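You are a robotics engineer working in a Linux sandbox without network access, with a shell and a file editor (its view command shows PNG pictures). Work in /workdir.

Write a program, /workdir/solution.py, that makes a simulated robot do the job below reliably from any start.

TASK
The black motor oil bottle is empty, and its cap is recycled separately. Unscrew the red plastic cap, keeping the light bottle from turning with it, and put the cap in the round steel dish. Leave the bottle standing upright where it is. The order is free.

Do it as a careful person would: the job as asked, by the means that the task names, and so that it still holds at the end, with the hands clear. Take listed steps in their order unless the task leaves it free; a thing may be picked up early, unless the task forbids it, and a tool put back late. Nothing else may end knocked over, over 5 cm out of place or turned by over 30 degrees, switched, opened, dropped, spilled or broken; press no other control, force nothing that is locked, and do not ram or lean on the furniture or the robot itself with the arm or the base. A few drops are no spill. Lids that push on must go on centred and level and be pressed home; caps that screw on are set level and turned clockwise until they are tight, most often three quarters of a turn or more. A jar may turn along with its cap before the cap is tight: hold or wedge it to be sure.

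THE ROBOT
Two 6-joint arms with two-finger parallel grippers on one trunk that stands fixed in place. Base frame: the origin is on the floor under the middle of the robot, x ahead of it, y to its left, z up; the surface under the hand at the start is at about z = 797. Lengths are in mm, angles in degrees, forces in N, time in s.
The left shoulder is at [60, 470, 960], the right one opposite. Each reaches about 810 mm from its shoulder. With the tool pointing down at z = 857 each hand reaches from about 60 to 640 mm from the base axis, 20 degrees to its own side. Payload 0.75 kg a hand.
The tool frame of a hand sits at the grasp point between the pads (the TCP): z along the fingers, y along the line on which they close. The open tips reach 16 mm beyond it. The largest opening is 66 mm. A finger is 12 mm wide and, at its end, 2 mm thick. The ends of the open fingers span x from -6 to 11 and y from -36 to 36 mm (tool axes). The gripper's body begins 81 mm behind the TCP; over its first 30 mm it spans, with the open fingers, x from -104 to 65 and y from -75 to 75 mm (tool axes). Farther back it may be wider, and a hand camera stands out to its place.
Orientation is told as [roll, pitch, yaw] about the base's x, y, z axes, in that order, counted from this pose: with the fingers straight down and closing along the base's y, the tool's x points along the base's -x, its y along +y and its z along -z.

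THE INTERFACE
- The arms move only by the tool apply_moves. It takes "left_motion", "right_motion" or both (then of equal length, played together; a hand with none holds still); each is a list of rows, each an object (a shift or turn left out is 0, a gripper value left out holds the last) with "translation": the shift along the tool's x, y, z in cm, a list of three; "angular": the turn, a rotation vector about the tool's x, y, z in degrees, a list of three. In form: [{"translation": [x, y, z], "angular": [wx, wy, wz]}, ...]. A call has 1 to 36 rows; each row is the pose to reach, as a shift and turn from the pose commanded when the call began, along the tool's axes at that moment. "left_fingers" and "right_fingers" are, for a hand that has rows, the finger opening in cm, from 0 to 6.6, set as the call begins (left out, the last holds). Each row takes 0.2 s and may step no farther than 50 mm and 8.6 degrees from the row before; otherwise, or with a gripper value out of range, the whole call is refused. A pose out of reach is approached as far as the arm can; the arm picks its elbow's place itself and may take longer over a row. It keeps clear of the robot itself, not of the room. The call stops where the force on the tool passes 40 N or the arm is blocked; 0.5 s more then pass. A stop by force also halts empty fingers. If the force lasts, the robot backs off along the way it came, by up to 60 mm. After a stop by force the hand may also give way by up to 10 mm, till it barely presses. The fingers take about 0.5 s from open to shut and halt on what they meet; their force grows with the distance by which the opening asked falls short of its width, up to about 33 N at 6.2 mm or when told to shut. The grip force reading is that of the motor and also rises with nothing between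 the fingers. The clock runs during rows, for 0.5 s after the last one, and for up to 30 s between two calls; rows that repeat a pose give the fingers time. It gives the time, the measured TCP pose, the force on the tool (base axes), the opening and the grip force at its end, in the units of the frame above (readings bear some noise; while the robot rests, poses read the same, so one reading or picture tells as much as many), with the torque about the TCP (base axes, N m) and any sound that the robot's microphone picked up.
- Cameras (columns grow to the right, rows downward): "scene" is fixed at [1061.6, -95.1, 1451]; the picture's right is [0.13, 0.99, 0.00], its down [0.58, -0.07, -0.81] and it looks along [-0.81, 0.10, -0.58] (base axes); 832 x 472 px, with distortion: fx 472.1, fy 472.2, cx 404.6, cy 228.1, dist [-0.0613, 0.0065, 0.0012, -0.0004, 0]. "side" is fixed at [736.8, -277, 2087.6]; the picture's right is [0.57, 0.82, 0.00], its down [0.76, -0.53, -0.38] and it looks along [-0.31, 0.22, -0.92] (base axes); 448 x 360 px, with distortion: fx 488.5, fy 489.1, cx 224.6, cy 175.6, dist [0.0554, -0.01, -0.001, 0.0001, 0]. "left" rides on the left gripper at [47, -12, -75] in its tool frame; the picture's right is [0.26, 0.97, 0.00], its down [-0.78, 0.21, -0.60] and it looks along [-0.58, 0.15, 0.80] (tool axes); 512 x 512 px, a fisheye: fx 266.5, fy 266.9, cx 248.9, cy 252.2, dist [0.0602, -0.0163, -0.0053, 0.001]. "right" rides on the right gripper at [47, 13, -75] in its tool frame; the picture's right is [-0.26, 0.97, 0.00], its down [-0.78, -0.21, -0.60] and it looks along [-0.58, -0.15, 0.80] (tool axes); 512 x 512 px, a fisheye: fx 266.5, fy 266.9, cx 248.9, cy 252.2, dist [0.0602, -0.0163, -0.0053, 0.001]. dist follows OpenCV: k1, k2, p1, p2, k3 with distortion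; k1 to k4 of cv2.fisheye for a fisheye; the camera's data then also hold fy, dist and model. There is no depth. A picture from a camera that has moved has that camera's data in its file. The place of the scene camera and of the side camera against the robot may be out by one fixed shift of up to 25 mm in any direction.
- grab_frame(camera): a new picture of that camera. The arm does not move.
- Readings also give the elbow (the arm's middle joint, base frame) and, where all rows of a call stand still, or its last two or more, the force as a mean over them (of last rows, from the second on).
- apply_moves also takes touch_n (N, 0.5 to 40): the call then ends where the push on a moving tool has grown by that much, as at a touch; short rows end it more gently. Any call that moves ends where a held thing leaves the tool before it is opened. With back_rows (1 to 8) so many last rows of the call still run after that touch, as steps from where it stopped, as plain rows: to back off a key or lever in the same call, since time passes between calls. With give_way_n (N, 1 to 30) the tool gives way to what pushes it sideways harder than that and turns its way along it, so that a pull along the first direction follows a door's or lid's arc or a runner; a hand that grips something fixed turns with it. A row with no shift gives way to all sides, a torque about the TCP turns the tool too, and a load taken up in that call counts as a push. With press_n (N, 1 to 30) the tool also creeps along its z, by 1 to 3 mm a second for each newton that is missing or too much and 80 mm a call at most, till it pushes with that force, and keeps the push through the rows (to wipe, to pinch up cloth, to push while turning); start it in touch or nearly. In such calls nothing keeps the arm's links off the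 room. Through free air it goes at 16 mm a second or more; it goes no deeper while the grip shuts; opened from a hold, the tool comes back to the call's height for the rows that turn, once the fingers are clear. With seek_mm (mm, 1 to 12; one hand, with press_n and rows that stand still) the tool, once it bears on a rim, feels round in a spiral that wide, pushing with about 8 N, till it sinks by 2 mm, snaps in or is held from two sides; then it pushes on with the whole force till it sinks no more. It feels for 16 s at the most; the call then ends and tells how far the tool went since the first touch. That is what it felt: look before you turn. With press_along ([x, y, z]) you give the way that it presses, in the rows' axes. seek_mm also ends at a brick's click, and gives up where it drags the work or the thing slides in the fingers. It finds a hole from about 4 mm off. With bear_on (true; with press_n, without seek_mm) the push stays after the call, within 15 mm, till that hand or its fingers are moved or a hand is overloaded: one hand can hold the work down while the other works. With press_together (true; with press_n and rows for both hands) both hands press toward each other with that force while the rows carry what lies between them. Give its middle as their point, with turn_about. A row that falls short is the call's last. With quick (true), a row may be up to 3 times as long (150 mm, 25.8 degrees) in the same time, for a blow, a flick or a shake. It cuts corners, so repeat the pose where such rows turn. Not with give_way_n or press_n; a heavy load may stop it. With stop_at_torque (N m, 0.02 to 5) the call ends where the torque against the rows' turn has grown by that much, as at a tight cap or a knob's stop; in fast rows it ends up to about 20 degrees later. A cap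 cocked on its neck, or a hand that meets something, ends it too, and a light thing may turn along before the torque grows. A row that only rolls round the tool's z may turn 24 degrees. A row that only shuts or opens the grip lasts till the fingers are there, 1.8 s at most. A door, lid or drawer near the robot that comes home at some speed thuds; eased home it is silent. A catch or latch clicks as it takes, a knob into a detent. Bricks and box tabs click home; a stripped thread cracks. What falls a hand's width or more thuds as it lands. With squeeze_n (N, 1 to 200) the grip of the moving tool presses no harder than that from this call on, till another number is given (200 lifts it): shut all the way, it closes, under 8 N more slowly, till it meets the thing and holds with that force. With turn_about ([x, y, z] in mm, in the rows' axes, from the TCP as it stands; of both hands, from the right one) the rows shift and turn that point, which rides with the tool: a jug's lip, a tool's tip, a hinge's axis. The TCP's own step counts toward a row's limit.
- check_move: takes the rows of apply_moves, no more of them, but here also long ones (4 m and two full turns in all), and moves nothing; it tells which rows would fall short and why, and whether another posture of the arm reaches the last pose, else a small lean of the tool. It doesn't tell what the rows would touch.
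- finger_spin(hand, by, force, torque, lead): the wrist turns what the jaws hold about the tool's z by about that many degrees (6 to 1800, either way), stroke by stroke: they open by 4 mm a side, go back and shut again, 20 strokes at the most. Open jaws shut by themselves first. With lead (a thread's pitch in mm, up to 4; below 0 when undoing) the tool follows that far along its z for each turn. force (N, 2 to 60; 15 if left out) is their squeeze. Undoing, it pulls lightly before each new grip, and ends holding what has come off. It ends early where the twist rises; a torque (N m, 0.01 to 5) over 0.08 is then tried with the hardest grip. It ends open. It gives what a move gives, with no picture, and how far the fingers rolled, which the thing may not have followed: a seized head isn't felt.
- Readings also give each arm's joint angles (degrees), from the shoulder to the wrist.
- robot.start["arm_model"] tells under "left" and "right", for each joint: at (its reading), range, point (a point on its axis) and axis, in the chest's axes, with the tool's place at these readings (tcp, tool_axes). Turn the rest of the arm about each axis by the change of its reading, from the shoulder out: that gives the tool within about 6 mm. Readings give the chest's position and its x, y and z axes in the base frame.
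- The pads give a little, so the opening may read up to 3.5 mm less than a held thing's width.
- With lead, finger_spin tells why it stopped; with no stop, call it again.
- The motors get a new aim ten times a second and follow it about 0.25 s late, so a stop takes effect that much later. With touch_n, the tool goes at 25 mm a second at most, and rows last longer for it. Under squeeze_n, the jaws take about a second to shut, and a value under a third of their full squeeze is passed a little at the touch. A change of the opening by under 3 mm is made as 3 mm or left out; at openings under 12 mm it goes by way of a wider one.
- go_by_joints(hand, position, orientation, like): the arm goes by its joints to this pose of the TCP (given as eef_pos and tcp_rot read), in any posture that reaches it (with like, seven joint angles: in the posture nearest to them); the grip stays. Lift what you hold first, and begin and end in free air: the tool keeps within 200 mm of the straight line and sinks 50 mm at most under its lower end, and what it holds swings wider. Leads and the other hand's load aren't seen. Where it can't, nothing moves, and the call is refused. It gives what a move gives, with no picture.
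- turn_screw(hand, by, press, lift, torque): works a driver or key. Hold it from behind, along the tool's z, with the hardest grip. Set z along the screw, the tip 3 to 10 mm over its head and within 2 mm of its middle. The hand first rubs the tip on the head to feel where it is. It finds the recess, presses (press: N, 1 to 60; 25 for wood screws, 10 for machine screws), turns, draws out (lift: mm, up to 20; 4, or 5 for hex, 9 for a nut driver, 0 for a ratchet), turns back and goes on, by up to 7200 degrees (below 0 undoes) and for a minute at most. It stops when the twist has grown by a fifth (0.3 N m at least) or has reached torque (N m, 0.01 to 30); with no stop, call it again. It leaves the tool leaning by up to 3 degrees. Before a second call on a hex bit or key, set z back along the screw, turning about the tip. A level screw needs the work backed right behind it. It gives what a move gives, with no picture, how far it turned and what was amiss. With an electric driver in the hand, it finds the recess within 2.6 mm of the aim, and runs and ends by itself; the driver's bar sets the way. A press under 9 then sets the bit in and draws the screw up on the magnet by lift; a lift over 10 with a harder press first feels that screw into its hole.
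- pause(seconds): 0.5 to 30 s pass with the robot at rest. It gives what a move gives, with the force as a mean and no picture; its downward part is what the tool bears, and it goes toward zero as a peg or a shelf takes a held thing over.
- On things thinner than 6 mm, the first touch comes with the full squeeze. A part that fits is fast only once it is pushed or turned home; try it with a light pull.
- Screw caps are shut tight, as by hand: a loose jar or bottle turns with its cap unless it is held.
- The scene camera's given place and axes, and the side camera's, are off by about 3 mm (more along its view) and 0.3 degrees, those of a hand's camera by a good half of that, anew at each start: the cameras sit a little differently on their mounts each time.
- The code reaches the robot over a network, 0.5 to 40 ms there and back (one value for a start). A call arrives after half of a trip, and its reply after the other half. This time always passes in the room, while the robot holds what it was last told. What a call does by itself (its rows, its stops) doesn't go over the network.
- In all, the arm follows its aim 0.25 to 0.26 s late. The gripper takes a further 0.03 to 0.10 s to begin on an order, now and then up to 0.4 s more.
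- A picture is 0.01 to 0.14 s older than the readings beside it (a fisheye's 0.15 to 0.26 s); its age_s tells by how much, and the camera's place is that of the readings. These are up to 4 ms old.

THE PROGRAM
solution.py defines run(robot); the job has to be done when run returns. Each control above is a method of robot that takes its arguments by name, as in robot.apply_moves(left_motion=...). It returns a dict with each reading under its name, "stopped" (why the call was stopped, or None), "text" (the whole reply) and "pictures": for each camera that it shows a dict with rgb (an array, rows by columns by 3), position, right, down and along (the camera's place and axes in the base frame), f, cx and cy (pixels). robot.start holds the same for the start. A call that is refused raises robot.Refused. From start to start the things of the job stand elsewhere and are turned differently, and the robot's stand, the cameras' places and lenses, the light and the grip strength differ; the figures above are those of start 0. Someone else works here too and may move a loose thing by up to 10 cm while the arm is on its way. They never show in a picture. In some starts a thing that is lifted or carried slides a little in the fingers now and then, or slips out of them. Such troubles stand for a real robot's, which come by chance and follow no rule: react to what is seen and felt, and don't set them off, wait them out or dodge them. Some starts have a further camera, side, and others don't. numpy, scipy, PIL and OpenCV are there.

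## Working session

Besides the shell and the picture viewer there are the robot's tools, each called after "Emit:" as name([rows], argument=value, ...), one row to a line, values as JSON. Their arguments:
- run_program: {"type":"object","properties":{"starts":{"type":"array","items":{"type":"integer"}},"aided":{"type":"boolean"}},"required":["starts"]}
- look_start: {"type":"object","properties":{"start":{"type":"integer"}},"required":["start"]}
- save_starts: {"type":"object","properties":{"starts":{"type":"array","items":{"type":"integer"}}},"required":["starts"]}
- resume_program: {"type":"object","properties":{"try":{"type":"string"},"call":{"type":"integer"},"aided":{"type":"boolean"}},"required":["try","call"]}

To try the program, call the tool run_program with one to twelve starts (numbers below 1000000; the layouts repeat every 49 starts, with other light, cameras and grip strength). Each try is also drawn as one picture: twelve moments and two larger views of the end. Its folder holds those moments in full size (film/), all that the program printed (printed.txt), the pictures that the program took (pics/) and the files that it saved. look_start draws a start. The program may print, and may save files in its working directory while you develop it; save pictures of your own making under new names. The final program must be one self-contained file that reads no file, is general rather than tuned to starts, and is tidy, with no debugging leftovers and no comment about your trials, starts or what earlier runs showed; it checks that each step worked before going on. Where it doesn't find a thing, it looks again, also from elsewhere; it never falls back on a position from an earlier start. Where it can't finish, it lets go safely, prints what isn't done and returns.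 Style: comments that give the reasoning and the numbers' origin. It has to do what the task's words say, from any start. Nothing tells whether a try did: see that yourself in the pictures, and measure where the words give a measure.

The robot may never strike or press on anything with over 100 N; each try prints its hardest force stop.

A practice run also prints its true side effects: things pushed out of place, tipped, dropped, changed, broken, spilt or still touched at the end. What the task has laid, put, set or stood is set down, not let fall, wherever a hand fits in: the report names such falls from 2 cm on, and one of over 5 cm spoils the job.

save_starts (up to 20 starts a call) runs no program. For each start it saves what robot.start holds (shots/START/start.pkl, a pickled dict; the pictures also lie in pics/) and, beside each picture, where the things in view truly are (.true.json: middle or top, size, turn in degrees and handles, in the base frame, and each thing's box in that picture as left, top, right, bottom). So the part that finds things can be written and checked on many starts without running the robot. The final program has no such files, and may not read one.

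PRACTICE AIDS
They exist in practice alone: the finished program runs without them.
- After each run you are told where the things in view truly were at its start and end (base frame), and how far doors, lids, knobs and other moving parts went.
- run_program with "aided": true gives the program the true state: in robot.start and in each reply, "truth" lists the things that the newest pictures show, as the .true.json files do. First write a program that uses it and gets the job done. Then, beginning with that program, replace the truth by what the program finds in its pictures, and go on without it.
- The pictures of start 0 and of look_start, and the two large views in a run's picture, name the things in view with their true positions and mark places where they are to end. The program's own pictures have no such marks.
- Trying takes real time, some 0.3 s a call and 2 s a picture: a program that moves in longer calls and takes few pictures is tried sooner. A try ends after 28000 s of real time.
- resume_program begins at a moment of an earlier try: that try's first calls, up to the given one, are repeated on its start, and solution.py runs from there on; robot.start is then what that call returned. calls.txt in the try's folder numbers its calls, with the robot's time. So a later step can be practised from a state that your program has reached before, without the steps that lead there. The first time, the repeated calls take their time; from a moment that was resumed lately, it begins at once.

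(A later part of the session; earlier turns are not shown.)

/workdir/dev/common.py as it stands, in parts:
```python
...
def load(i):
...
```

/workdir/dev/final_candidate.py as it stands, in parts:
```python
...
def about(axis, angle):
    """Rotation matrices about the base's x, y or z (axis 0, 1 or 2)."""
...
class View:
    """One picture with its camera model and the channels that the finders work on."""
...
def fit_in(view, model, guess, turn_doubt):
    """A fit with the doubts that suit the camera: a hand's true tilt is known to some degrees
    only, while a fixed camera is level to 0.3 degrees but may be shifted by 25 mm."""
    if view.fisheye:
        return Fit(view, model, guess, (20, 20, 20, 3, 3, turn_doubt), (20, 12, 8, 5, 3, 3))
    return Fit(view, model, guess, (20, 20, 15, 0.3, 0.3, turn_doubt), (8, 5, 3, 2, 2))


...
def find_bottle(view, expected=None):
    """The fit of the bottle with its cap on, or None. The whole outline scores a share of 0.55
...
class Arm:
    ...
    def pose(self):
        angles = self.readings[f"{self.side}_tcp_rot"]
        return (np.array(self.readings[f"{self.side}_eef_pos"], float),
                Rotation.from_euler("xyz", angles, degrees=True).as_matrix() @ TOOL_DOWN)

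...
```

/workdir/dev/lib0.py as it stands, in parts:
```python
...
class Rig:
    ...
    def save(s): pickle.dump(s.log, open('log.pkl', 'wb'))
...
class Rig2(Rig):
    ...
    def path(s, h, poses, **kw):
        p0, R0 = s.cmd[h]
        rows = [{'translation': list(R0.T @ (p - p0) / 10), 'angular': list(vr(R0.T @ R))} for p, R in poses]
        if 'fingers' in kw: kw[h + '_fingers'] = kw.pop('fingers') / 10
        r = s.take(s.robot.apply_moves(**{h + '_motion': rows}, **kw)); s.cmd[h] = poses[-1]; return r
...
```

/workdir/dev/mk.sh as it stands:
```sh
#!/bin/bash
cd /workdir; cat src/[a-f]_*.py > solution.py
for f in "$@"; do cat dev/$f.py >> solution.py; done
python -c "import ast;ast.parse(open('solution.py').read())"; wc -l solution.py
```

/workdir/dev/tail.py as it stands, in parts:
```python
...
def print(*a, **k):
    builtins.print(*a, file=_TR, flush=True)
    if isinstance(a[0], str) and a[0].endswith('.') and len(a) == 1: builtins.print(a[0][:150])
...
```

```bash
cd /workdir && grep -n -B4 -A6 "STOP" runs/021_start37/trace.txt | cut -c1-220; grep -A20 SETDOWN runs/021_start37/trace.txt | cut -c1-220; grep PLAN runs/021_start*/trace.txt
```

```text
52-  t73 r follow at [ 449.3  107.7 1015.2] e [-1.  -0.1  1. ] [ 0.1 -0.1  0.1] F 29 q4 48 w 65.9 o [406.1 118.8 899.1] 
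53-  t75 r fing0  at [ 449.8  107.9 1015.4] e [-0.5  0.1  1.2] [-0.1 -0.  -0.1] F 29 q4 47 w 37.7 o [406.3 118.9 899.2] 
54-      truth  mot [443.0, 116.0, 909.0] y144.0 t1 | lid [443.0, 117.0, 1014.0] y-142.0 t1 | ste [598.0, -165.0, 818.0] y81.0 t0 |
55-  t77 r follow at [ 446.2  113.2 1017.5] e [0.4 0.4 1.2] [-0.2 -0.2 -0.1] F 32 q4 44 w 37.7 o [407.2 120.  899.1] 
56:  STOP right apply_moves stopped in row 4 (right hand): the force on the tool passed its limit at 40 N (the readings are from after the stop); the commanded pose is now the measured one
57-  t78 r follow at [ 445.2  112.4 1020.6] e [0. 0. 0.] [0. 0. 0.] F 10 q4 42 w 37.7 o [406.1 118.3 902.1] stopped in row 4 (right hand): the force on the tool passed its limit at 40 N (the readings are from after the s
58-  t79 r follow at [ 446.2  112.6 1018.5] e [ 0.4 -0.2  2.2] [ 0.1 -0.2 -0. ] F 33 q4 44 w 37.7 o [406.8 119.5 900.4] 
59-PULL False
60-  t81 r fing66 at [ 446.   112.3 1017.6] e [ 0.2 -0.5  1.3] [ 0.1  0.1 -0.2] F 15 q4 44 w 65.7 o [406.7 119.5 900.3] 
61-      truth  mot [444.0, 117.0, 910.0] y144.0 t1 | lid [444.0, 119.0, 1015.0] y-105.0 t1 | ste [598.0, -165.0, 818.0] y81.0 t0 |
62-   #12 find_bottle (array([ 446.5,  115.4, 1014.1]), 'yaw -38.2', 'tilt', array([4.1, 2. ]), 's 0.85 0.97 n 67', 'lev', array([ 446.7,  115.5, 1014.3]))
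--
103-  t132 r fing0  at [ 449.8  109.8 1019.1] e [-0.2  0.8  0.8] [0.1 0.  0.1] F 7 q4 40 w 37.7 o [406.3 118.7 901.7] 
104-      truth  mot [443.0, 116.0, 912.0] y144.0 t1 | lid [443.0, 119.0, 1018.0] y9.0 t1 | ste [598.0, -165.0, 818.0] y81.0 t0 |
105-  t134 r follow at [ 445.6  113.  1020.6] e [-0.3  0.4  0.2] [-0.1 -0.5  0.3] F 31 q4 41 w 37.7 o [406.9 119.4 901.3] 
106-  t136 r follow at [ 446.   113.7 1021.6] e [  0.1   1.1 -11.8] [-1.2 -0.1  0.6] F 40 q4 37 w 37.7 o [406.4 118.2 902.2] 
107:  STOP right apply_moves stopped in row 3 (right hand): the force on the tool passed its limit at 40 N (the readings are from after the stop); the commanded pose is now the measured one
108-  t137 r follow at [ 445.9  113.  1021.8] e [0. 0. 0.] [0. 0. 0.] F 4 q4 39 w 37.7 o [406.4 118.1 902.3] stopped in row 3 (right hand): the force on the tool passed its limit at 40 N (the readings are from after the 
109-PULL False
110-  t139 r fing66 at [ 445.4  113.1 1024.1] e [-0.5  0.1  2.3] [0.  0.1 0.2] F 25 q4 38 w 65.7 o [406.3 118.1 902.2] 
111-      truth  mot [444.0, 116.0, 912.0] y144.0 t2 | lid [443.0, 119.0, 1019.0] y47.0 t2 | ste [598.0, -165.0, 818.0] y81.0 t0 |
112-   #20 find_bottle (array([ 445.5,  114.7, 1017.6]), 'yaw -41.6', 'tilt', array([4.7, 3.2]), 's 0.78 0.95 n 62', 'lev', array([ 446.1,  115.1, 1017.7]))
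113-  t142 r follow at [ 449.1  110.1 1014.1] e [-0.9  1.1 -4.2] [-0.3  0.6 -0.1] F 33 q4 40 w 65.7 o [406.2 118.1 902. ] 
SETDOWN [ 597.7 -163.6  823.8] az 70 lean 52 held [ 1.2 -0.   3.9]
  t161 r follow at [ 594.7 -174.5  853.7] e [ 0.6 -1.3  0.3] [-0.3  0.1  0.2] F 18 q4 79 w 38.1 o [405.9 118.4 901.6] 
  t163 r follow at [ 594.8 -165.1  837.3] e [-2.   0.7 -0.1] [-0.3  0.2  0.3] F 18 q4 78 w 38.1 o [405.9 118.4 901.6] 
  t164 r follow at [ 596.2 -164.3  837. ] e [-0.6  1.5  2.6] [-0.   0.   0.2] F 18 q4 77 w 38.1 o [405.9 118.4 901.6] 
  t165 r fing54 at [ 598.3 -164.4  837.7] e [1.5 1.4 3.3] [ 0.3 -0.2 -0.4] F 6 q4 77 w 54.2 o [406.  118.4 901.6] 
      truth  mot [443.0, 116.0, 912.0] y144.0 t2 | lid [596.0, -167.0, 822.0] y75.0 t0 | ste [599.0, -168.0, 818.0] y77.0 t0 |
  t169 r follow at [ 582.  -202.2  944.5] e [-0.5  2.4 -1.9] [-0.   0.2  0.1] F 18 q4 81 w 54.0 o [406.  118.4 901.6] 
  t172 r travel at [ 288.3 -408.1 1135.9] e [ 1.5  1.1 -0. ] [ 0.2 -0.3  0.3] F 13 q4 100 w 54.0 o [406.  118.4 901.6] 
  t173 r fing66 at [ 286.6 -409.2 1135.4] e [-0.2  0.  -0.5] [-0.1  0.1 -0.2] F 10 q4 100 w 65.9 o [406.  118.4 901.6] 
      truth  mot [443.0, 116.0, 912.0] y144.0 t2 | lid [596.0, -167.0, 822.0] y75.0 t0 | ste [599.0, -168.0, 818.0] y77.0 t0 |
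  t175 l follow at [404.9 119.5 899.2] e [ 2.1 -0.6  3. ] [-1.2  0.2  0.5] F 7 q4 132 w 53.8 o [ 286.4 -409.2 1135.4] 
  t176 l fing66 at [404.6 119.7 898.9] e [ 1.8 -0.4  2.7] [-1.1  0.2  0.5] F 6 q4 132 w 65.8 o [ 286.2 -409.2 1135.3] 
      truth  mot [442.0, 115.0, 909.0] y144.0 t0 | lid [596.0, -167.0, 822.0] y75.0 t0 | ste [599.0, -168.0, 818.0] y77.0 t0 |
  t179 l follow at [352.5 164.4 921. ] e [ 2.9 -0.5  6.2] [-1.7 -0.5  0.3] F 16 q4 147 w 65.8 o [ 285.9 -409.3 1135.4] 
RELEASED True
      truth  mot [442.0, 115.0, 909.0] y144.0 t0 | lid [596.0, -167.0, 822.0] y75.0 t0 | ste [599.0, -168.0, 818.0] y77.0 t0 |
  t186 l travel at [ 287.5  408.6 1134.9] e [ 0.7 -0.6 -1. ] [ 0.1  0.1 -0.1] F 11 q4 100 w 65.8 o [ 285.4 -409.3 1135.5] 
      truth parked mot [442.0, 115.0, 909.0] y144.0 t0 | lid [596.0, -167.0, 822.0] y75.0 t0 | ste [599.0, -168.0, 818.0] y77.0 t0 |
GLANCE t186 in the dish (array([ 424.2,  102. , 1012. ]), '320') [ 591.6 -175.5  811. ] None
The cap lies in the dish.
runs/021_start37/trace.txt:PLAN ('109', 'left', array([323.,  75., 118.]), array([0., 0., 0.]), array([37.2, 77.2]), 56.0)
runs/021_start37/trace.txt:PLAN ('86', 'left', array([319.2,  75. , 118. ]), array([0., 0., 0.]), array([36.8, 76.8]), 56.0)
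runs/021_start42/trace.txt:PLAN ('195', 'left', array([289.9,  75. , 104. ]), array([0., 0., 0.]), array([35.1, 75.1]), 66.0)
runs/021_start42/trace.txt:PLAN ('195', 'left', array([290.6,  75. , 104. ]), array([0., 0., 0.]), array([35., 75.]), 66.0)
```

```bash
cd /workdir && md5sum solution.py && python -c "
import random
random.seed(5)
for Ls in (range(24,35), [35]+list(range(0,11))):
    print([49*random.randrange(20,20000)+L for L in Ls])"
```

```text
4a253d4645cf4bc5abd04f890ede0890  solution.py
[411134, 576657, 852038, 47557, 748601, 400849, 84261, 252822, 182753, 597931, 754144]
[396886, 612304, 874014, 164691, 922477, 401314, 22006, 348935, 656313, 449730, 293323, 626279]
```

Emit:
run_program(starts=[48,411134,576657,852038,47557,748601,400849,84261,252822,182753,597931,754144], aided=false)

```text
start 48: the program ran to its end; ended at 174 s after 154 calls; force stops 0; side effects: none; picture: runs/022_start48/film.png
truly, at the start (base frame, mm): motor oil bottle middle [497.0, 76.0, 908.0], turned -59.0 degrees; lid middle [497.0, 76.0, 1012.0], turned -59.0 degrees; steel parts dish middle [666.0, -72.0, 818.0], turned 20.0 degrees
truly, at the end (base frame, mm): motor oil bottle middle [499.0, 74.0, 908.0], turned -59.0 degrees; lid middle [660.0, -79.0, 822.0], turned -152.0 degrees; steel parts dish middle [665.0, -74.0, 818.0], turned 17.0 degrees
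truly, parts that move: lockout tail cap turns from 0 (shut) to 90 (open) degrees: 0 at the start, 0 to 0 on the way, 0 at the end
The cap lies in the dish.

start 411134: the program ran to its end; ended at 148 s after 127 calls; force stops 0; side effects: none; picture: runs/022_start411134/film.png
truly, at the start (base frame, mm): motor oil bottle middle [491.0, -30.0, 908.0], turned -20.0 degrees; lid middle [491.0, -30.0, 1012.0], turned -20.0 degrees; steel parts dish middle [657.0, -189.0, 818.0], turned 5.0 degrees
truly, at the end (base frame, mm): motor oil bottle middle [493.0, -31.0, 908.0], turned -20.0 degrees; lid middle [656.0, -189.0, 822.0], turned -124.0 degrees; steel parts dish middle [657.0, -189.0, 818.0], turned 5.0 degrees
truly, parts that move: flashlight button slides from 0 (shut) to 2 (open) mm: -0 at the start, -0 to -0 on the way, -0 at the end; lockout tail cap turns from 0 (shut) to 90 (open) degrees: 0 at the start, 0 to 0 on the way, 0 at the end
The cap lies in the dish.

start 576657: the program ran to its end; ended at 170 s after 147 calls; force stops 0; side effects: none; picture: runs/022_start576657/film.png
truly, at the start (base frame, mm): motor oil bottle middle [330.0, 90.0, 908.0], turned 0.0 degrees; lid middle [330.0, 90.0, 1012.0], turned 0.0 degrees; steel parts dish middle [596.0, -32.0, 818.0], turned -73.0 degrees; sponge middle [610.0, 180.0, 813.0]
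truly, at the end (base frame, mm): motor oil bottle middle [332.0, 90.0, 909.0], turned 0.0 degrees; lid middle [588.0, -38.0, 822.0], turned -117.0 degrees; steel parts dish middle [596.0, -32.0, 818.0], turned -73.0 degrees
truly, parts that move: flashlight button slides from 0 (shut) to 2 (open) mm: -0 at the start, -0 to -0 on the way, -0 at the end; lockout tail cap turns from 0 (shut) to 90 (open) degrees: 0 at the start, 0 to 0 on the way, 0 at the end
The cap lies in the dish.

start 852038: the program ran to its end; ended at 177 s after 148 calls; force stops 0; side effects: none; picture: runs/022_start852038/film.png
truly, at the start (base frame, mm): motor oil bottle middle [338.0, -52.0, 908.0], turned -158.0 degrees; lid middle [338.0, -52.0, 1012.0], turned -159.0 degrees; steel parts dish middle [675.0, -220.0, 818.0], turned 179.0 degrees
truly, at the end (base frame, mm): motor oil bottle middle [339.0, -47.0, 909.0], turned -160.0 degrees; lid middle [672.0, -218.0, 822.0], turned 89.0 degrees; steel parts dish middle [674.0, -221.0, 818.0], turned -178.0 degrees
truly, parts that move: lockout tail cap turns from 0 (shut) to 90 (open) degrees: 0 at the start, 0 to 0 on the way, 0 at the end
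The cap lies in the dish.

start 47557: the program ran to its end; ended at 170 s after 150 calls; force stops 0; side effects: none; picture: runs/022_start47557/film.png
truly, at the start (base frame, mm): motor oil bottle middle [482.0, 37.0, 908.0], turned 147.0 degrees; lid middle [482.0, 37.0, 1012.0], turned 146.0 degrees; steel parts dish middle [631.0, -159.0, 818.0], turned -133.0 degrees
truly, at the end (base frame, mm): motor oil bottle middle [485.0, 36.0, 908.0], turned 146.0 degrees; lid middle [625.0, -159.0, 822.0], turned 46.0 degrees; steel parts dish middle [631.0, -159.0, 818.0], turned -133.0 degrees
truly, parts that move: lockout tail cap turns from 0 (shut) to 90 (open) degrees: 0 at the start, 0 to 0 on the way, 0 at the end
The cap lies in the dish.

start 748601: the program ran to its end; ended at 131 s after 109 calls; force stops 0; side effects: none; picture: runs/022_start748601/film.png
truly, at the start (base frame, mm): motor oil bottle middle [405.0, -1.0, 908.0], turned -101.0 degrees; lid middle [405.0, -1.0, 1012.0], turned -101.0 degrees; steel parts dish middle [660.0, -146.0, 818.0], turned 148.0 degrees
truly, at the end (base frame, mm): motor oil bottle middle [404.0, -4.0, 908.0], turned -100.0 degrees; lid middle [659.0, -143.0, 822.0], turned 153.0 degrees; steel parts dish middle [660.0, -146.0, 818.0], turned 148.0 degrees
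truly, parts that move: lockout tail cap turns from 0 (shut) to 90 (open) degrees: 0 at the start, 0 to 0 on the way, 0 at the end
The cap lies in the dish.

start 400849: the program ran to its end; ended at 214 s after 178 calls; force stops 0; side effects: none; picture: runs/022_start400849/film.png
truly, at the start (base frame, mm): motor oil bottle middle [443.0, -18.0, 908.0], turned -152.0 degrees; lid middle [443.0, -18.0, 1012.0], turned -152.0 degrees; steel parts dish middle [691.0, -152.0, 818.0], turned 163.0 degrees
truly, at the end (base frame, mm): motor oil bottle middle [449.0, -16.0, 908.0], turned -152.0 degrees; lid middle [683.0, -158.0, 822.0], turned 160.0 degrees; steel parts dish middle [691.0, -152.0, 818.0], turned 163.0 degrees
truly, parts that move: flashlight button slides from 0 (shut) to 2 (open) mm: -0 at the start, -0 to -0 on the way, -0 at the end; lockout tail cap turns from 0 (shut) to 90 (open) degrees: 0 at the start, 0 to 0 on the way, 0 at the end
The cap lies in the dish.

start 84261: the program ran to its end; ended at 183 s after 144 calls; force stops 0; side effects: none; picture: runs/022_start84261/film.png
truly, at the start (base frame, mm): motor oil bottle middle [453.0, 77.0, 908.0], turned -125.0 degrees; lid middle [453.0, 77.0, 1012.0], turned -125.0 degrees; steel parts dish middle [683.0, -118.0, 818.0], turned 75.0 degrees
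truly, at the end (base frame, mm): motor oil bottle middle [455.0, 79.0, 908.0], turned -125.0 degrees; lid middle [675.0, -118.0, 822.0], turned 120.0 degrees; steel parts dish middle [683.0, -118.0, 818.0], turned 76.0 degrees
truly, parts that move: lockout tail cap turns from 0 (shut) to 90 (open) degrees: 0 at the start, 0 to 0 on the way, 0 at the end
The cap lies in the dish.

start 252822: the program ran to its end; ended at 179 s after 156 calls; force stops 0; side effects: none; picture: runs/022_start252822/film.png
truly, at the start (base frame, mm): motor oil bottle middle [345.0, 123.0, 908.0], turned -68.0 degrees; lid middle [345.0, 123.0, 1012.0], turned -68.0 degrees; steel parts dish middle [620.0, -124.0, 818.0], turned 59.0 degrees
truly, at the end (base frame, mm): motor oil bottle middle [337.0, 137.0, 908.0], turned -67.0 degrees; lid middle [622.0, -124.0, 822.0], turned -176.0 degrees; steel parts dish middle [620.0, -124.0, 818.0], turned 59.0 degrees
The cap lies in the dish.

start 182753: the program ran to its end; ended at 178 s after 147 calls; force stops 0; side effects: none; picture: runs/022_start182753/film.png
truly, at the start (base frame, mm): motor oil bottle middle [464.0, 52.0, 908.0], turned 130.0 degrees; lid middle [464.0, 52.0, 1012.0], turned 130.0 degrees; steel parts dish middle [716.0, -156.0, 818.0], turned 71.0 degrees
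truly, at the end (base frame, mm): motor oil bottle middle [463.0, 48.0, 909.0], turned 131.0 degrees; lid middle [710.0, -157.0, 822.0], turned -2.0 degrees; steel parts dish middle [715.0, -156.0, 818.0], turned 71.0 degrees
truly, parts that move: flashlight button slides from 0 (shut) to 2 (open) mm: -0 at the start, -0 to -0 on the way, -0 at the end; lockout tail cap turns from 0 (shut) to 90 (open) degrees: 0 at the start, 0 to 0 on the way, 0 at the end
The cap lies in the dish.

start 597931: the program ran to its end; ended at 138 s after 110 calls; force stops 0; side effects: none; picture: runs/022_start597931/film.png
truly, at the start (base frame, mm): motor oil bottle middle [362.0, -2.0, 908.0], turned -125.0 degrees; lid middle [362.0, -2.0, 1012.0], turned -125.0 degrees; steel parts dish middle [543.0, -71.0, 818.0], turned 44.0 degrees
truly, at the end (base frame, mm): motor oil bottle middle [356.0, -2.0, 908.0], turned -122.0 degrees; lid middle [541.0, -72.0, 822.0], turned 141.0 degrees; steel parts dish middle [545.0, -72.0, 818.0], turned 45.0 degrees
truly, parts that move: lockout tail cap turns from 0 (shut) to 90 (open) degrees: 0 at the start, 0 to 0 on the way, 0 at the end
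The cap lies in the dish.

start 754144: the program ran to its end; ended at 141 s after 117 calls; force stops 0; side effects: none; picture: runs/022_start754144/film.png
truly, at the start (base frame, mm): motor oil bottle middle [379.0, 30.0, 908.0], turned -175.0 degrees; lid middle [379.0, 30.0, 1012.0], turned -175.0 degrees; steel parts dish middle [576.0, -55.0, 818.0], turned -119.0 degrees
truly, at the end (base frame, mm): motor oil bottle middle [381.0, 28.0, 909.0], turned -175.0 degrees; lid middle [575.0, -54.0, 822.0], turned 84.0 degrees; steel parts dish middle [575.0, -55.0, 818.0], turned -119.0 degrees
truly, parts that move: lockout tail cap turns from 0 (shut) to 90 (open) degrees: 0 at the start, 0 to 0 on the way, 0 at the end
The cap lies in the dish.
```

View /workdir/runs/022_start252822/film.png

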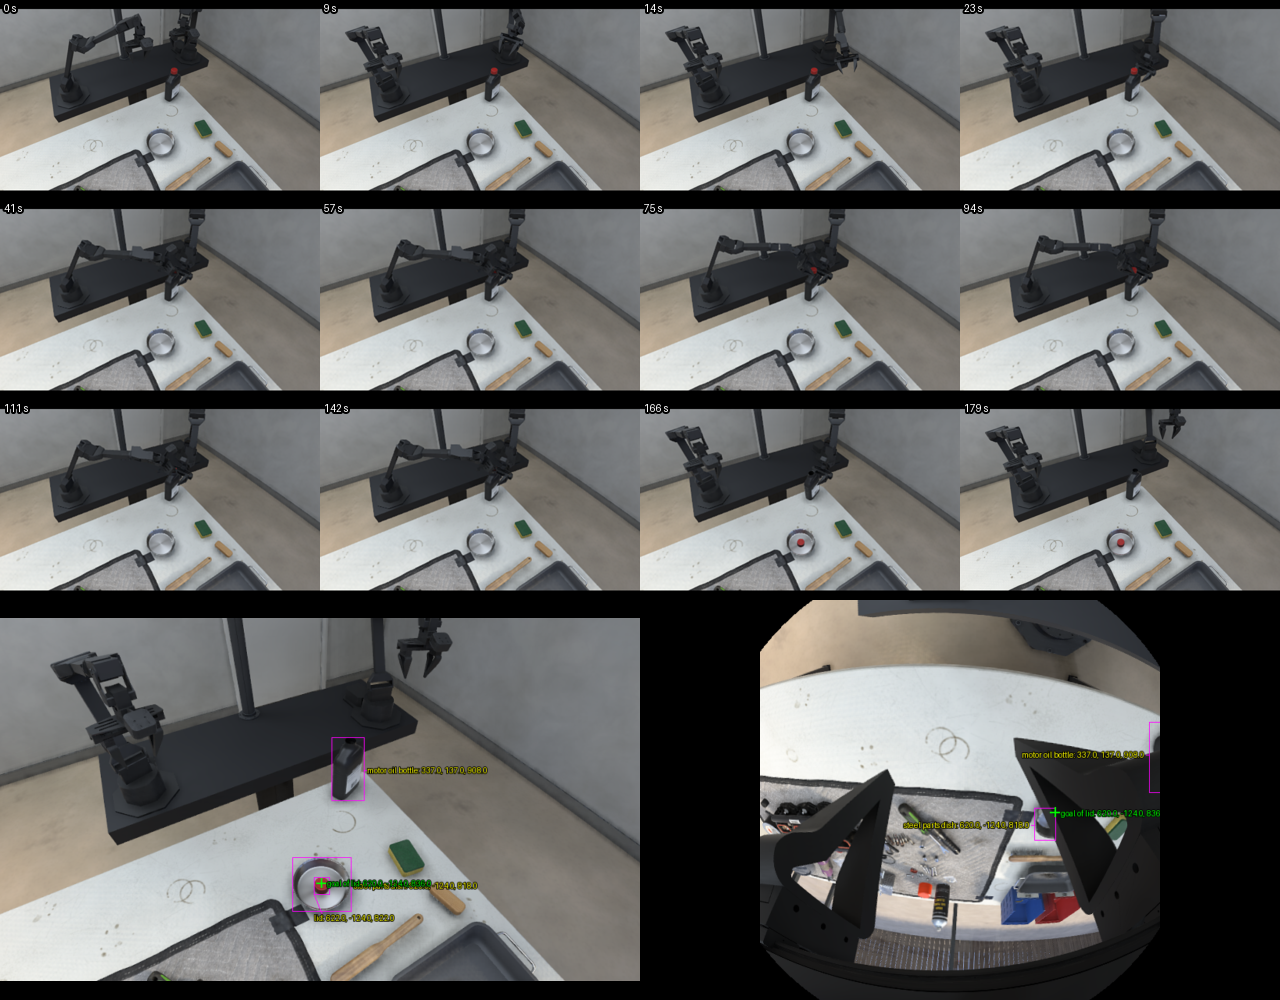

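```bash
cd /workdir && dev/mk.sh tail
```

```text
1528 solution.py
```

Emit:
run_program(starts=[252822,72], aided=true)

```text
start 252822: the program ran to its end; ended at 185 s after 179 calls; force stops 0; side effects: none; picture: runs/023_start252822/film.png
truly, at the start (base frame, mm): motor oil bottle middle [345.0, 123.0, 908.0], turned -68.0 degrees; lid middle [345.0, 123.0, 1012.0], turned -68.0 degrees; steel parts dish middle [620.0, -124.0, 818.0], turned 59.0 degrees
truly, at the end (base frame, mm): motor oil bottle middle [343.0, 122.0, 908.0], turned -67.0 degrees; lid middle [620.0, -125.0, 822.0], turned -179.0 degrees; steel parts dish middle [620.0, -124.0, 818.0], turned 60.0 degrees
The cap lies in the dish.

start 72: the program ran to its end; ended at 166 s after 138 calls; force stops 0; side effects: none; picture: runs/023_start72/film.png
truly, at the start (base frame, mm): motor oil bottle middle [477.0, 188.0, 908.0], turned -171.0 degrees; lid middle [477.0, 188.0, 1012.0], turned -171.0 degrees; steel parts dish middle [647.0, -69.0, 818.0], turned -176.0 degrees
truly, at the end (base frame, mm): motor oil bottle middle [481.0, 188.0, 908.0], turned -171.0 degrees; lid middle [634.0, -80.0, 822.0], turned 60.0 degrees; steel parts dish middle [647.0, -69.0, 818.0], turned -176.0 degrees
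truly, parts that move: lockout tail cap turns from 0 (shut) to 90 (open) degrees: 0 at the start, 0 to 0 on the way, 0 at the end
The cap lies in the dish.
```

```bash
cd /workdir && cp dev/final_candidate.py solution.py && cat > dev/t_when.py <<'E'
import sys, json, glob, numpy as np
from PIL import Image
sys.path.insert(0,'.')
import solution as S
np.set_printoptions(precision=1, suppress=True)
d=sys.argv[1]; exp=np.array(eval(sys.argv[2]),float); yaw=float(sys.argv[3])
for j in sorted(glob.glob(d+'/pics/*.json')):
    c=json.load(open(j)); c['rgb']=np.array(Image.open(j[:-5]+'.png').convert('RGB'))
    try: v=S.View(c)
    except Exception as e: print(j,e,list(c)); break
    if v.fisheye:
        rows, cols = np.indices(v.free.shape)
        a=(cols-v.centre[0])/v.focal[0]; dn=(rows-v.centre[1])/v.focal[1]
        v.free[(dn>0.7)|(np.hypot(a,dn)>1.03)]=0
    f=S.find_bottle(v,(exp,S.about(2,yaw)))
    g=S.fit_in(v,S.OPEN_BOTTLE,(exp,S.about(2,yaw)),5)
    print(j.split('/')[-1], f and (f.pose[0], np.degrees(f.pose[1][:2,2]), round(f.share,2)), '| open', g.pose[0], round(g.share,2))
E
python dev/t_when.py runs/022_start252822 "(345,123,1012)" -68; ls runs/022_start252822/film
```

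```text
000_left.json (array([ 351.8,  132.8, 1006.9]), array([-6.6, -3.5]), np.float64(0.56)) | open [ 345.   140.5 1002.4] 0.66
000_right.json (array([ 341.8,  125.5, 1017.6]), array([ 3.5, -3. ]), np.float64(0.83)) | open [ 342.3  128.8 1017.2] 0.68
000_scene.json (array([ 334.3,  125. , 1019.3]), array([-0.2, -0.1]), np.float64(0.73)) | open [ 324.2  133.1 1002.2] 0.6
000_side.json (array([ 336.4,  121.8, 1013.8]), array([-0.1,  0.1]), np.float64(0.92)) | open [ 337.   121.4 1013.2] 0.89
006_scene.json (array([ 335.1,  124.4, 1020. ]), array([-0.2, -0.1]), np.float64(0.73)) | open [ 324.1  133.1 1002. ] 0.58
007_side.json (array([ 336.7,  121.3, 1015.9]), array([-0.1,  0.1]), np.float64(0.92)) | open [ 337.   121.4 1013.2] 0.91
010_left.json (array([340.5, 121.6, 997.4]), array([ 0.6, -3.4]), np.float64(0.87)) | open [ 336.1  127.8 1010.8] 0.54
011_scene.json (array([ 335.1,  124.4, 1020. ]), array([-0.2, -0.1]), np.float64(0.73)) | open [ 324.8  132.6 1003.1] 0.58
012_side.json (array([ 336.6,  121.6, 1014.6]), array([-0.,  0.]), np.float64(0.92)) | open [ 336.9  121.6 1012.5] 0.9
014_scene.json (array([ 334.9,  124.5, 1020.1]), array([-0.2, -0.1]), np.float64(0.73)) | open [ 324.6  132.7 1003.1] 0.58
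015_side.json (array([ 337. ,  121. , 1017.4]), array([-0.1,  0.1]), np.float64(0.92)) | open [ 337.1  121.4 1013.3] 0.9
017_scene.json (array([ 335.1,  124.4, 1020.1]), array([-0.2, -0.2]), np.float64(0.73)) | open [ 324.   133.2 1001.7] 0.58
018_side.json (array([ 336.7,  121.3, 1015.9]), array([-0.1,  0.1]), np.float64(0.92)) | open [ 337.   121.5 1012.9] 0.9
020_scene.json (array([ 334.6,  124.8, 1019.5]), array([-0.2, -0.1]), np.float64(0.73)) | open [ 324.9  132.5 1003.4] 0.58
021_side.json (array([ 336.7,  121.5, 1015.5]), array([-0. ,  0.1]), np.float64(0.92)) | open [ 337.   121.5 1013.3] 0.9
023_scene.json (array([ 334.8,  124.7, 1019.8]), array([-0.2, -0.1]), np.float64(0.73)) | open [ 324.1  133.1 1002.3] 0.56
024_side.json (array([ 336.8,  121.2, 1016.6]), array([-0.1,  0.1]), np.float64(0.91)) | open [ 337.   121.5 1013. ] 0.89
026_scene.json (array([ 334.3,  124.9, 1019.3]), array([-0.2, -0.2]), np.float64(0.73)) | open [ 324.4  132.9 1002.6] 0.56
027_side.json (array([ 337. ,  121. , 1017.6]), array([-0.1,  0. ]), np.float64(0.94)) | open [ 337.1  121.3 1013.6] 0.91
029_scene.json (array([ 335.1,  124.4, 1020.1]), array([-0.2, -0.1]), np.float64(0.73)) | open [ 324.7  132.6 1003. ] 0.58
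030_side.json (array([ 336.7,  121.4, 1016.1]), array([-0.1,  0.1]), np.float64(0.92)) | open [ 336.9  121.5 1012.9] 0.9
033_left.json (array([332.8, 114. , 996.3]), array([ 0.4, -2.6]), np.float64(0.67)) | open [330.9 123.2 997.6] 0.38
036_left.json (array([332.3, 114.1, 996.7]), array([ 0.6, -2.3]), np.float64(0.65)) | open [ 334.   114.9 1003. ] 0.55
041_left.json (array([333.8, 112.7, 997.1]), array([ 0.5, -2.7]), np.float64(0.61)) | open [328.5 127.2 991.7] 0.4
050_right.json (array([ 346.7,  123.4, 1025.8]), array([ 4.6, -3.7]), np.float64(0.77)) | open [ 342.2  117.7 1027.2] 0.47
054_right.json (array([ 347.5,  121.9, 1026.3]), array([ 4.6, -3.9]), np.float64(0.72)) | open [ 344.5  111.4 1027.6] 0.43
059_right.json (array([ 347.8,  120.4, 1025.2]), array([ 4.9, -3.6]), np.float64(0.75)) | open [ 343.9  104.5 1024.3] 0.61
063_right.json (array([ 345.1,  118. , 1015.1]), array([ 4.4, -4.3]), np.float64(0.88)) | open [ 343.5  122.5 1015. ] 0.57
073_right.json (array([ 348.7,  119.6, 1025.9]), array([ 4.9, -3.8]), np.float64(0.76)) | open [ 344.2  104.4 1025.4] 0.58
076_right.json (array([ 347.8,  115.6, 1015.1]), array([ 4.7, -4.5]), np.float64(0.9)) | open [ 339.5  109.6 1015.8] 0.62
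086_right.json (array([ 349.5,  119.1, 1028.1]), array([ 5.2, -3.9]), np.float64(0.74)) | open [ 345.3  104.  1027.3] 0.59
090_right.json (array([ 348.4,  115.2, 1017. ]), array([ 5.1, -4.7]), np.float64(0.85)) | open [ 344.2  117.3 1017.3] 0.51
100_right.json (array([ 350.6,  117.8, 1030.7]), array([ 5.3, -4.1]), np.float64(0.73)) | open [ 346.5  103.  1028.8] 0.55
103_right.json (array([ 348.9,  114.3, 1019.4]), array([ 5.5, -5.3]), np.float64(0.8)) | open [ 346.   117.3 1019.9] 0.58
113_right.json (array([ 351.1,  116.8, 1031.5]), array([ 5.5, -4.5]), np.float64(0.72)) | open [ 347.3  103.4 1028.9] 0.54
117_right.json (array([ 349.4,  113.8, 1020.2]), array([ 5.6, -5.8]), np.float64(0.78)) | open [ 346.9  117.3 1020.4] 0.53
126_right.json (array([ 350.9,  116.5, 1032.4]), array([ 5.6, -4.6]), np.float64(0.72)) | open [ 347.1  101.3 1029.6] 0.54
130_right.json (array([ 349.3,  113.1, 1021.4]), array([ 5.9, -6. ]), np.float64(0.8)) | open [ 342.5  108.8 1021.9] 0.53
139_right.json (array([ 350.2,  116.1, 1032.9]), array([ 5.5, -4.6]), np.float64(0.68)) | open [ 346.4  104.8 1031.2] 0.53
143_right.json (array([ 348.8,  112.9, 1022. ]), array([ 6. , -6.2]), np.float64(0.79)) | open [ 345.8  110.  1020.5] 0.54
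154_right.json None | open [ 345.  123. 1012.] 0.0
158_right.json None | open [ 345.  123. 1012.] 0.0
174_left.json None | open [ 333.   114.3 1017.7] 0.38
180_scene.json None | open [ 316.9  146.3 1002.3] 0.71
181_side.json None | open [ 329.   135.2 1012.7] 0.91
00_0s.png
01_9s.png
02_14s.png
03_23s.png
04_41s.png
05_57s.png
06_75s.png
07_94s.png
08_111s.png
09_142s.png
10_166s.png
11_179s.png
```

```bash
cd /workdir && grep -E "truth|PLAN| l (follow|fing)" runs/023_start252822/trace.txt | cut -c1-150; echo; grep -E "truth|PLAN| l (follow|fing)" runs/023_start72/trace.txt | cut -c1-150
```

```text
      truth parked mot [345.0, 123.0, 908.0] y-68.0 t0 | lid [345.0, 123.0, 1012.0] y-68.0 t0 | ste [620.0, -124.0, 818.0] y59.0 t0 |
PLAN ('65', 'left', array([293.4,  75. , 104. ]), array([0., 0., 0.]), array([44.9, 84.9]), 48.0)
PLAN ('66', 'left', array([289.,  75., 104.]), array([0., 0., 0.]), array([44.4, 84.4]), 48.0)
  t20 l follow at [298.3 208.9 915.5] e [-0.4 -0.2 -0.3] [ 0.2  0.1 -0.1] F 15 q4 154 w 66.1 o [ 286.6 -409.7 1135.9] 
  t24 l follow at [308.  179.7 904.8] e [-1.8  0.3 -1.7] [0.  0.2 0.2] F 11 q4 150 w 66.1 o [ 286.4 -409.8 1135.9] 
  t27 l follow at [310.3 179.7 913.9] e [-1.1  0.4  2.5] [ 0.1 -0.2 -0.2] F 11 q4 148 w 66.1 o [ 286.3 -409.8 1136. ] 
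  t28 l follow at [311.8 180.3 910.7] e [ 0.4  1.  -0.7] [0.2 0.3 0.3] F 11 q4 148 w 66.1 o [ 286.3 -409.8 1136.1] 
  t32 l follow at [325.2 143.9 895.8] e [ 0.6  0.2 -1. ] [-0.   0.2 -0.3] F 11 q4 142 w 66.1 o [ 286.1 -409.9 1136.3] 
  t33 l fing0  at [325.5 142.6 895.7] e [ 0.9 -1.1 -1.1] [-0.1  0.1 -0. ] F 7 q4 142 w 54.0 o [ 286.1 -410.  1136.3] 
      truth  mot [344.0, 121.0, 909.0] y-67.0 t0 | lid [344.0, 121.0, 1013.0] y-67.0 t0 | ste [620.0, -124.0, 818.0] y59.0 t0 |
      truth  mot [344.0, 120.0, 909.0] y-67.0 t0 | lid [344.0, 120.0, 1013.0] y-67.0 t0 | ste [620.0, -124.0, 818.0] y59.0 t0 |
      truth  mot [345.0, 121.0, 909.0] y-67.0 t0 | lid [345.0, 120.0, 1013.0] y-29.0 t0 | ste [620.0, -124.0, 818.0] y59.0 t0 |
      truth  mot [345.0, 120.0, 909.0] y-67.0 t0 | lid [346.0, 120.0, 1013.0] y-29.0 t0 | ste [620.0, -124.0, 818.0] y59.0 t0 |
      truth  mot [346.0, 121.0, 910.0] y-67.0 t0 | lid [346.0, 120.0, 1015.0] y11.0 t0 | ste [620.0, -124.0, 818.0] y59.0 t0 |
      truth  mot [346.0, 121.0, 909.0] y-67.0 t1 | lid [346.0, 119.0, 1014.0] y11.0 t1 | ste [620.0, -124.0, 818.0] y59.0 t0 |
      truth  mot [346.0, 121.0, 909.0] y-67.0 t0 | lid [346.0, 120.0, 1014.0] y51.0 t0 | ste [620.0, -124.0, 818.0] y59.0 t0 |
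      truth  mot [346.0, 120.0, 909.0] y-67.0 t1 | lid [346.0, 119.0, 1014.0] y51.0 t1 | ste [620.0, -124.0, 818.0] y59.0 t0 |
      truth  mot [347.0, 121.0, 909.0] y-67.0 t1 | lid [347.0, 120.0, 1015.0] y91.0 t1 | ste [620.0, -124.0, 818.0] y59.0 t0 |
      truth  mot [346.0, 120.0, 909.0] y-67.0 t1 | lid [346.0, 119.0, 1015.0] y91.0 t1 | ste [620.0, -124.0, 818.0] y59.0 t0 |
      truth  mot [346.0, 120.0, 909.0] y-67.0 t1 | lid [346.0, 119.0, 1015.0] y131.0 t1 | ste [620.0, -124.0, 818.0] y59.0 t0 |
      truth  mot [346.0, 120.0, 909.0] y-67.0 t1 | lid [346.0, 119.0, 1015.0] y132.0 t1 | ste [620.0, -124.0, 818.0] y59.0 t0 |
      truth  mot [346.0, 121.0, 909.0] y-67.0 t1 | lid [347.0, 120.0, 1016.0] y172.0 t1 | ste [620.0, -124.0, 818.0] y59.0 t0 |
      truth  mot [346.0, 120.0, 909.0] y-67.0 t1 | lid [347.0, 119.0, 1016.0] y172.0 t1 | ste [620.0, -124.0, 818.0] y59.0 t0 |
      truth  mot [345.0, 120.0, 909.0] y-67.0 t0 | lid [620.0, -125.0, 822.0] y-179.0 t0 | ste [620.0, -124.0, 818.0] y59.0 t0 |
      truth  mot [345.0, 120.0, 909.0] y-67.0 t0 | lid [620.0, -125.0, 822.0] y-179.0 t0 | ste [620.0, -124.0, 818.0] y60.0 t0 |
  t173 l follow at [324.5 142.6 896. ] e [-0.1 -1.1  1.2] [-0.3 -0.   0.2] F 10 q4 143 w 54.0 o [ 286.8 -409.9 1136.4] 
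  t174 l fing66 at [323.4 142.6 895.3] e [-1.2 -1.1  0.5] [-0.2 -0.  -0.1] F 5 q4 143 w 65.7 o [ 286.6 -410.  1136.2] 
      truth  mot [343.0, 122.0, 908.0] y-67.0 t0 | lid [620.0, -125.0, 822.0] y-179.0 t0 | ste [620.0, -124.0, 818.0] y60.0 t0 |
  t177 l follow at [299.3 207.1 912.7] e [-2.5 -2.3 -0.8] [ 0.1 -0.3 -0.3] F 14 q4 154 w 65.7 o [ 286.3 -410.2 1136. ] 
      truth  mot [343.0, 122.0, 908.0] y-67.0 t0 | lid [620.0, -125.0, 822.0] y-179.0 t0 | ste [620.0, -124.0, 818.0] y60.0 t0 |
      truth parked mot [343.0, 122.0, 908.0] y-67.0 t0 | lid [620.0, -125.0, 822.0] y-179.0 t0 | ste [620.0, -124.0, 818.0] y60.0 t0 |

      truth parked mot [477.0, 188.0, 908.0] y-171.0 t0 | lid [477.0, 188.0, 1012.0] y-171.0 t0 | ste [647.0, -69.0, 818.0] y-176.0 t0 |
PLAN ('260', 'left', array([  8.9,  87. , 104. ]), array([ -84.5, -135.9,    0. ]), array([30.6, 85.6]), 40.0)
PLAN ('249', 'left', array([  6.6,  87. , 104. ]), array([ -97.3, -151.4,    0. ]), array([19.8, 94.8]), 40.0)
  t22 l follow at [379.3 169.3 913. ] e [ 0.3  1.6 -1.8] [ 0.1  0.5 -0. ] F 13 q4 121 w 65.9 o [ 285.9 -409.  1135.7] 
  t25 l follow at [411.2 170.2 914.9] e [-0.3 -0.7  0.3] [ 0.1 -0.2  0. ] F 14 q4 118 w 65.9 o [ 285.8 -409.  1135.8] 
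  t28 l follow at [450.4 176.6 909.4] e [-0.1  0.2  1.3] [ 0.2 -0.  -0.4] F 15 q4 115 w 65.9 o [ 285.7 -409.  1135.9] 
  t30 l fing0  at [450.7 176.3 909.3] e [ 0.2 -0.1  1.2] [ 0.2 -0.  -0.4] F 14 q4 115 w 54.3 o [ 285.7 -409.  1136. ] 
      truth  mot [477.0, 188.0, 909.0] y-170.0 t0 | lid [477.0, 188.0, 1013.0] y-170.0 t0 | ste [647.0, -69.0, 818.0] y-176.0 t0 |
  t32 l follow at [451.  176.9 914. ] e [ 0.5  0.5 -2.1] [-0.1  0.2  0.2] F 15 q4 114 w 54.3 o [ 285.6 -409.  1136. ] 
  t38 l follow at [354.2  25.1 914.7] e [ 1.   0.1 -1.4] [ 0.1 -0.3  0.2] F 18 q4 85 w 54.3 o [ 285.6 -409.1 1136.4] 
  t40 l follow at [353.9  25.  914.4] e [0.7 0.  6.3] [-0.  -0.6  0.2] F 20 q4 85 w 54.3 o [ 285.5 -409.1 1136.4] 
      truth  mot [381.0, 32.0, 911.0] y-171.0 t3 | lid [386.0, 33.0, 1014.0] y-171.0 t3 | ste [647.0, -69.0, 818.0] y-176.0 t0 |
      truth  mot [381.0, 32.0, 911.0] y-171.0 t3 | lid [387.0, 34.0, 1015.0] y-97.0 t3 | ste [647.0, -69.0, 818.0] y-176.0 t0 |
      truth  mot [381.0, 31.0, 910.0] y-171.0 t3 | lid [385.0, 32.0, 1015.0] y-97.0 t3 | ste [647.0, -69.0, 818.0] y-176.0 t0 |
      truth  mot [382.0, 32.0, 910.0] y-171.0 t3 | lid [386.0, 34.0, 1016.0] y-23.0 t3 | ste [647.0, -69.0, 818.0] y-176.0 t0 |
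      truth  mot [381.0, 32.0, 910.0] y-171.0 t2 | lid [384.0, 33.0, 1015.0] y-23.0 t2 | ste [647.0, -69.0, 818.0] y-176.0 t0 |
      truth  mot [381.0, 31.0, 910.0] y-171.0 t2 | lid [384.0, 32.0, 1016.0] y50.0 t2 | ste [647.0, -69.0, 818.0] y-176.0 t0 |
      truth  mot [380.0, 30.0, 909.0] y-171.0 t1 | lid [382.0, 30.0, 1016.0] y50.0 t1 | ste [647.0, -69.0, 818.0] y-176.0 t0 |
      truth  mot [380.0, 30.0, 909.0] y-171.0 t1 | lid [634.0, -81.0, 822.0] y60.0 t0 | ste [647.0, -69.0, 818.0] y-176.0 t0 |
      truth  mot [379.0, 30.0, 909.0] y-171.0 t1 | lid [634.0, -80.0, 822.0] y60.0 t0 | ste [647.0, -69.0, 818.0] y-176.0 t0 |
  t146 l follow at [352.1  25.  912.5] e [-1.1  0.  -3.6] [0.  0.  0.2] F 21 q4 86 w 54.3 o [ 286.7 -409.6 1135.7] 
  t152 l follow at [450.1 176.7 914.4] e [-0.4  0.3 -1.7] [-0.1  0.2  0.2] F 18 q4 115 w 54.1 o [ 285.5 -410.3 1135.4] 
  t154 l follow at [450.2 176.3 912.2] e [-0.3 -0.1  4.1] [ 0.1 -0.2 -0.2] F 14 q4 115 w 54.1 o [ 285.4 -410.4 1135.3] 
  t155 l follow at [451.  176.3 911.7] e [ 0.5 -0.1  5.6] [-0.  -0.7  0. ] F 13 q4 114 w 54.1 o [ 285.3 -410.5 1135.3] 
  t158 l fing66 at [451.1 176.3 911.6] e [ 0.6 -0.1  5.5] [-0.  -0.6  0. ] F 2 q4 114 w 65.9 o [ 285.1 -410.6 1135.2] 
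      truth  mot [481.0, 188.0, 908.0] y-171.0 t0 | lid [634.0, -80.0, 822.0] y60.0 t0 | ste [647.0, -69.0, 818.0] y-176.0 t0 |
  t160 l follow at [379.3 167.4 907.4] e [ 0.1  0.5 -2.4] [ 0.  -0.3  0.1] F 17 q4 120 w 65.9 o [ 285.  -410.7 1135.3] 
      truth  mot [481.0, 188.0, 908.0] y-171.0 t0 | lid [634.0, -80.0, 822.0] y60.0 t0 | ste [647.0, -69.0, 818.0] y-176.0 t0 |
      truth parked mot [481.0, 188.0, 908.0] y-171.0 t0 | lid [634.0, -80.0, 822.0] y60.0 t0 | ste [647.0, -69.0, 818.0] y-176.0 t0 |
```

```bash
cd /workdir && python - <<'E'
from PIL import Image
d='runs/022_start252822/'
ims=[Image.open(d+'film/'+n).convert('RGB') for n in ('03_23s.png','04_41s.png','09_142s.png','10_166s.png','11_179s.png')]
print(ims[0].size)
W,H=ims[0].size
box=(int(W*0.48),int(H*0.22),int(W*0.66),int(H*0.62))
cr=[i.crop(box).resize(((box[2]-box[0])*2,(box[3]-box[1])*2),Image.LANCZOS) for i in ims]
w,h=cr[0].size
out=Image.new('RGB',(max(w*5,1536),h+512))
for k,c in enumerate(cr): out.paste(c,(k*w,0))
for k,n in enumerate(('033_left.png','041_left.png','174_left.png')): out.paste(Image.open(d+'pics/'+n).convert('RGB'),(k*512,h))
out.save('dev/look_252822.png')
E
tail -22 runs/022_start252822/calls.txt; sed -n 25,45p runs/022_start252822/calls.txt; for n in 033 036 041 174; do python -c "
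import json;c=json.load(open('runs/022_start252822/pics/${n}_left.json'));print(c['position'],c['along'])"; done
```

```text
(640, 400)
135 150.1 s pause
136 150.1 s grab_frame
137 152.8 s apply_moves
138 154.6 s apply_moves
139 155.5 s apply_moves
140 156.5 s apply_moves
141 158.0 s apply_moves
142 161.9 s apply_moves
143 163.3 s go_by_joints
144 164.7 s go_by_joints
145 166.5 s apply_moves
146 167.6 s apply_moves
147 169.3 s apply_moves
148 172.1 s apply_moves
149 173.1 s pause
150 173.2 s grab_frame
151 174.8 s go_by_joints
152 176.3 s go_by_joints
153 177.8 s go_by_joints
154 179.3 s go_by_joints
155 179.4 s grab_frame
156 179.5 s grab_frame
25 15.8 s grab_frame
26 15.9 s grab_frame
27 16.8 s go_by_joints
28 16.8 s grab_frame
29 16.9 s grab_frame
30 17.7 s go_by_joints
31 18.7 s pause
32 18.8 s grab_frame
33 20.1 s apply_moves
34 21.2 s pause
35 21.2 s grab_frame
36 23.4 s apply_moves
37 24.4 s apply_moves
38 25.4 s pause
39 25.4 s grab_frame
40 28.3 s apply_moves
41 29.2 s apply_moves
42 30.9 s apply_moves
43 32.8 s go_by_joints
44 34.2 s go_by_joints
45 35.2 s pause
[268.5, 286.4, 900.1] [0.445, -0.8253, 0.3476]
[256.4, 286.3, 892.7] [0.4617, -0.832, 0.3076]
[269.1, 257.2, 887.1] [0.4496, -0.8348, 0.3178]
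[257.0, 285.2, 888.5] [0.4541, -0.8326, 0.3172]
```

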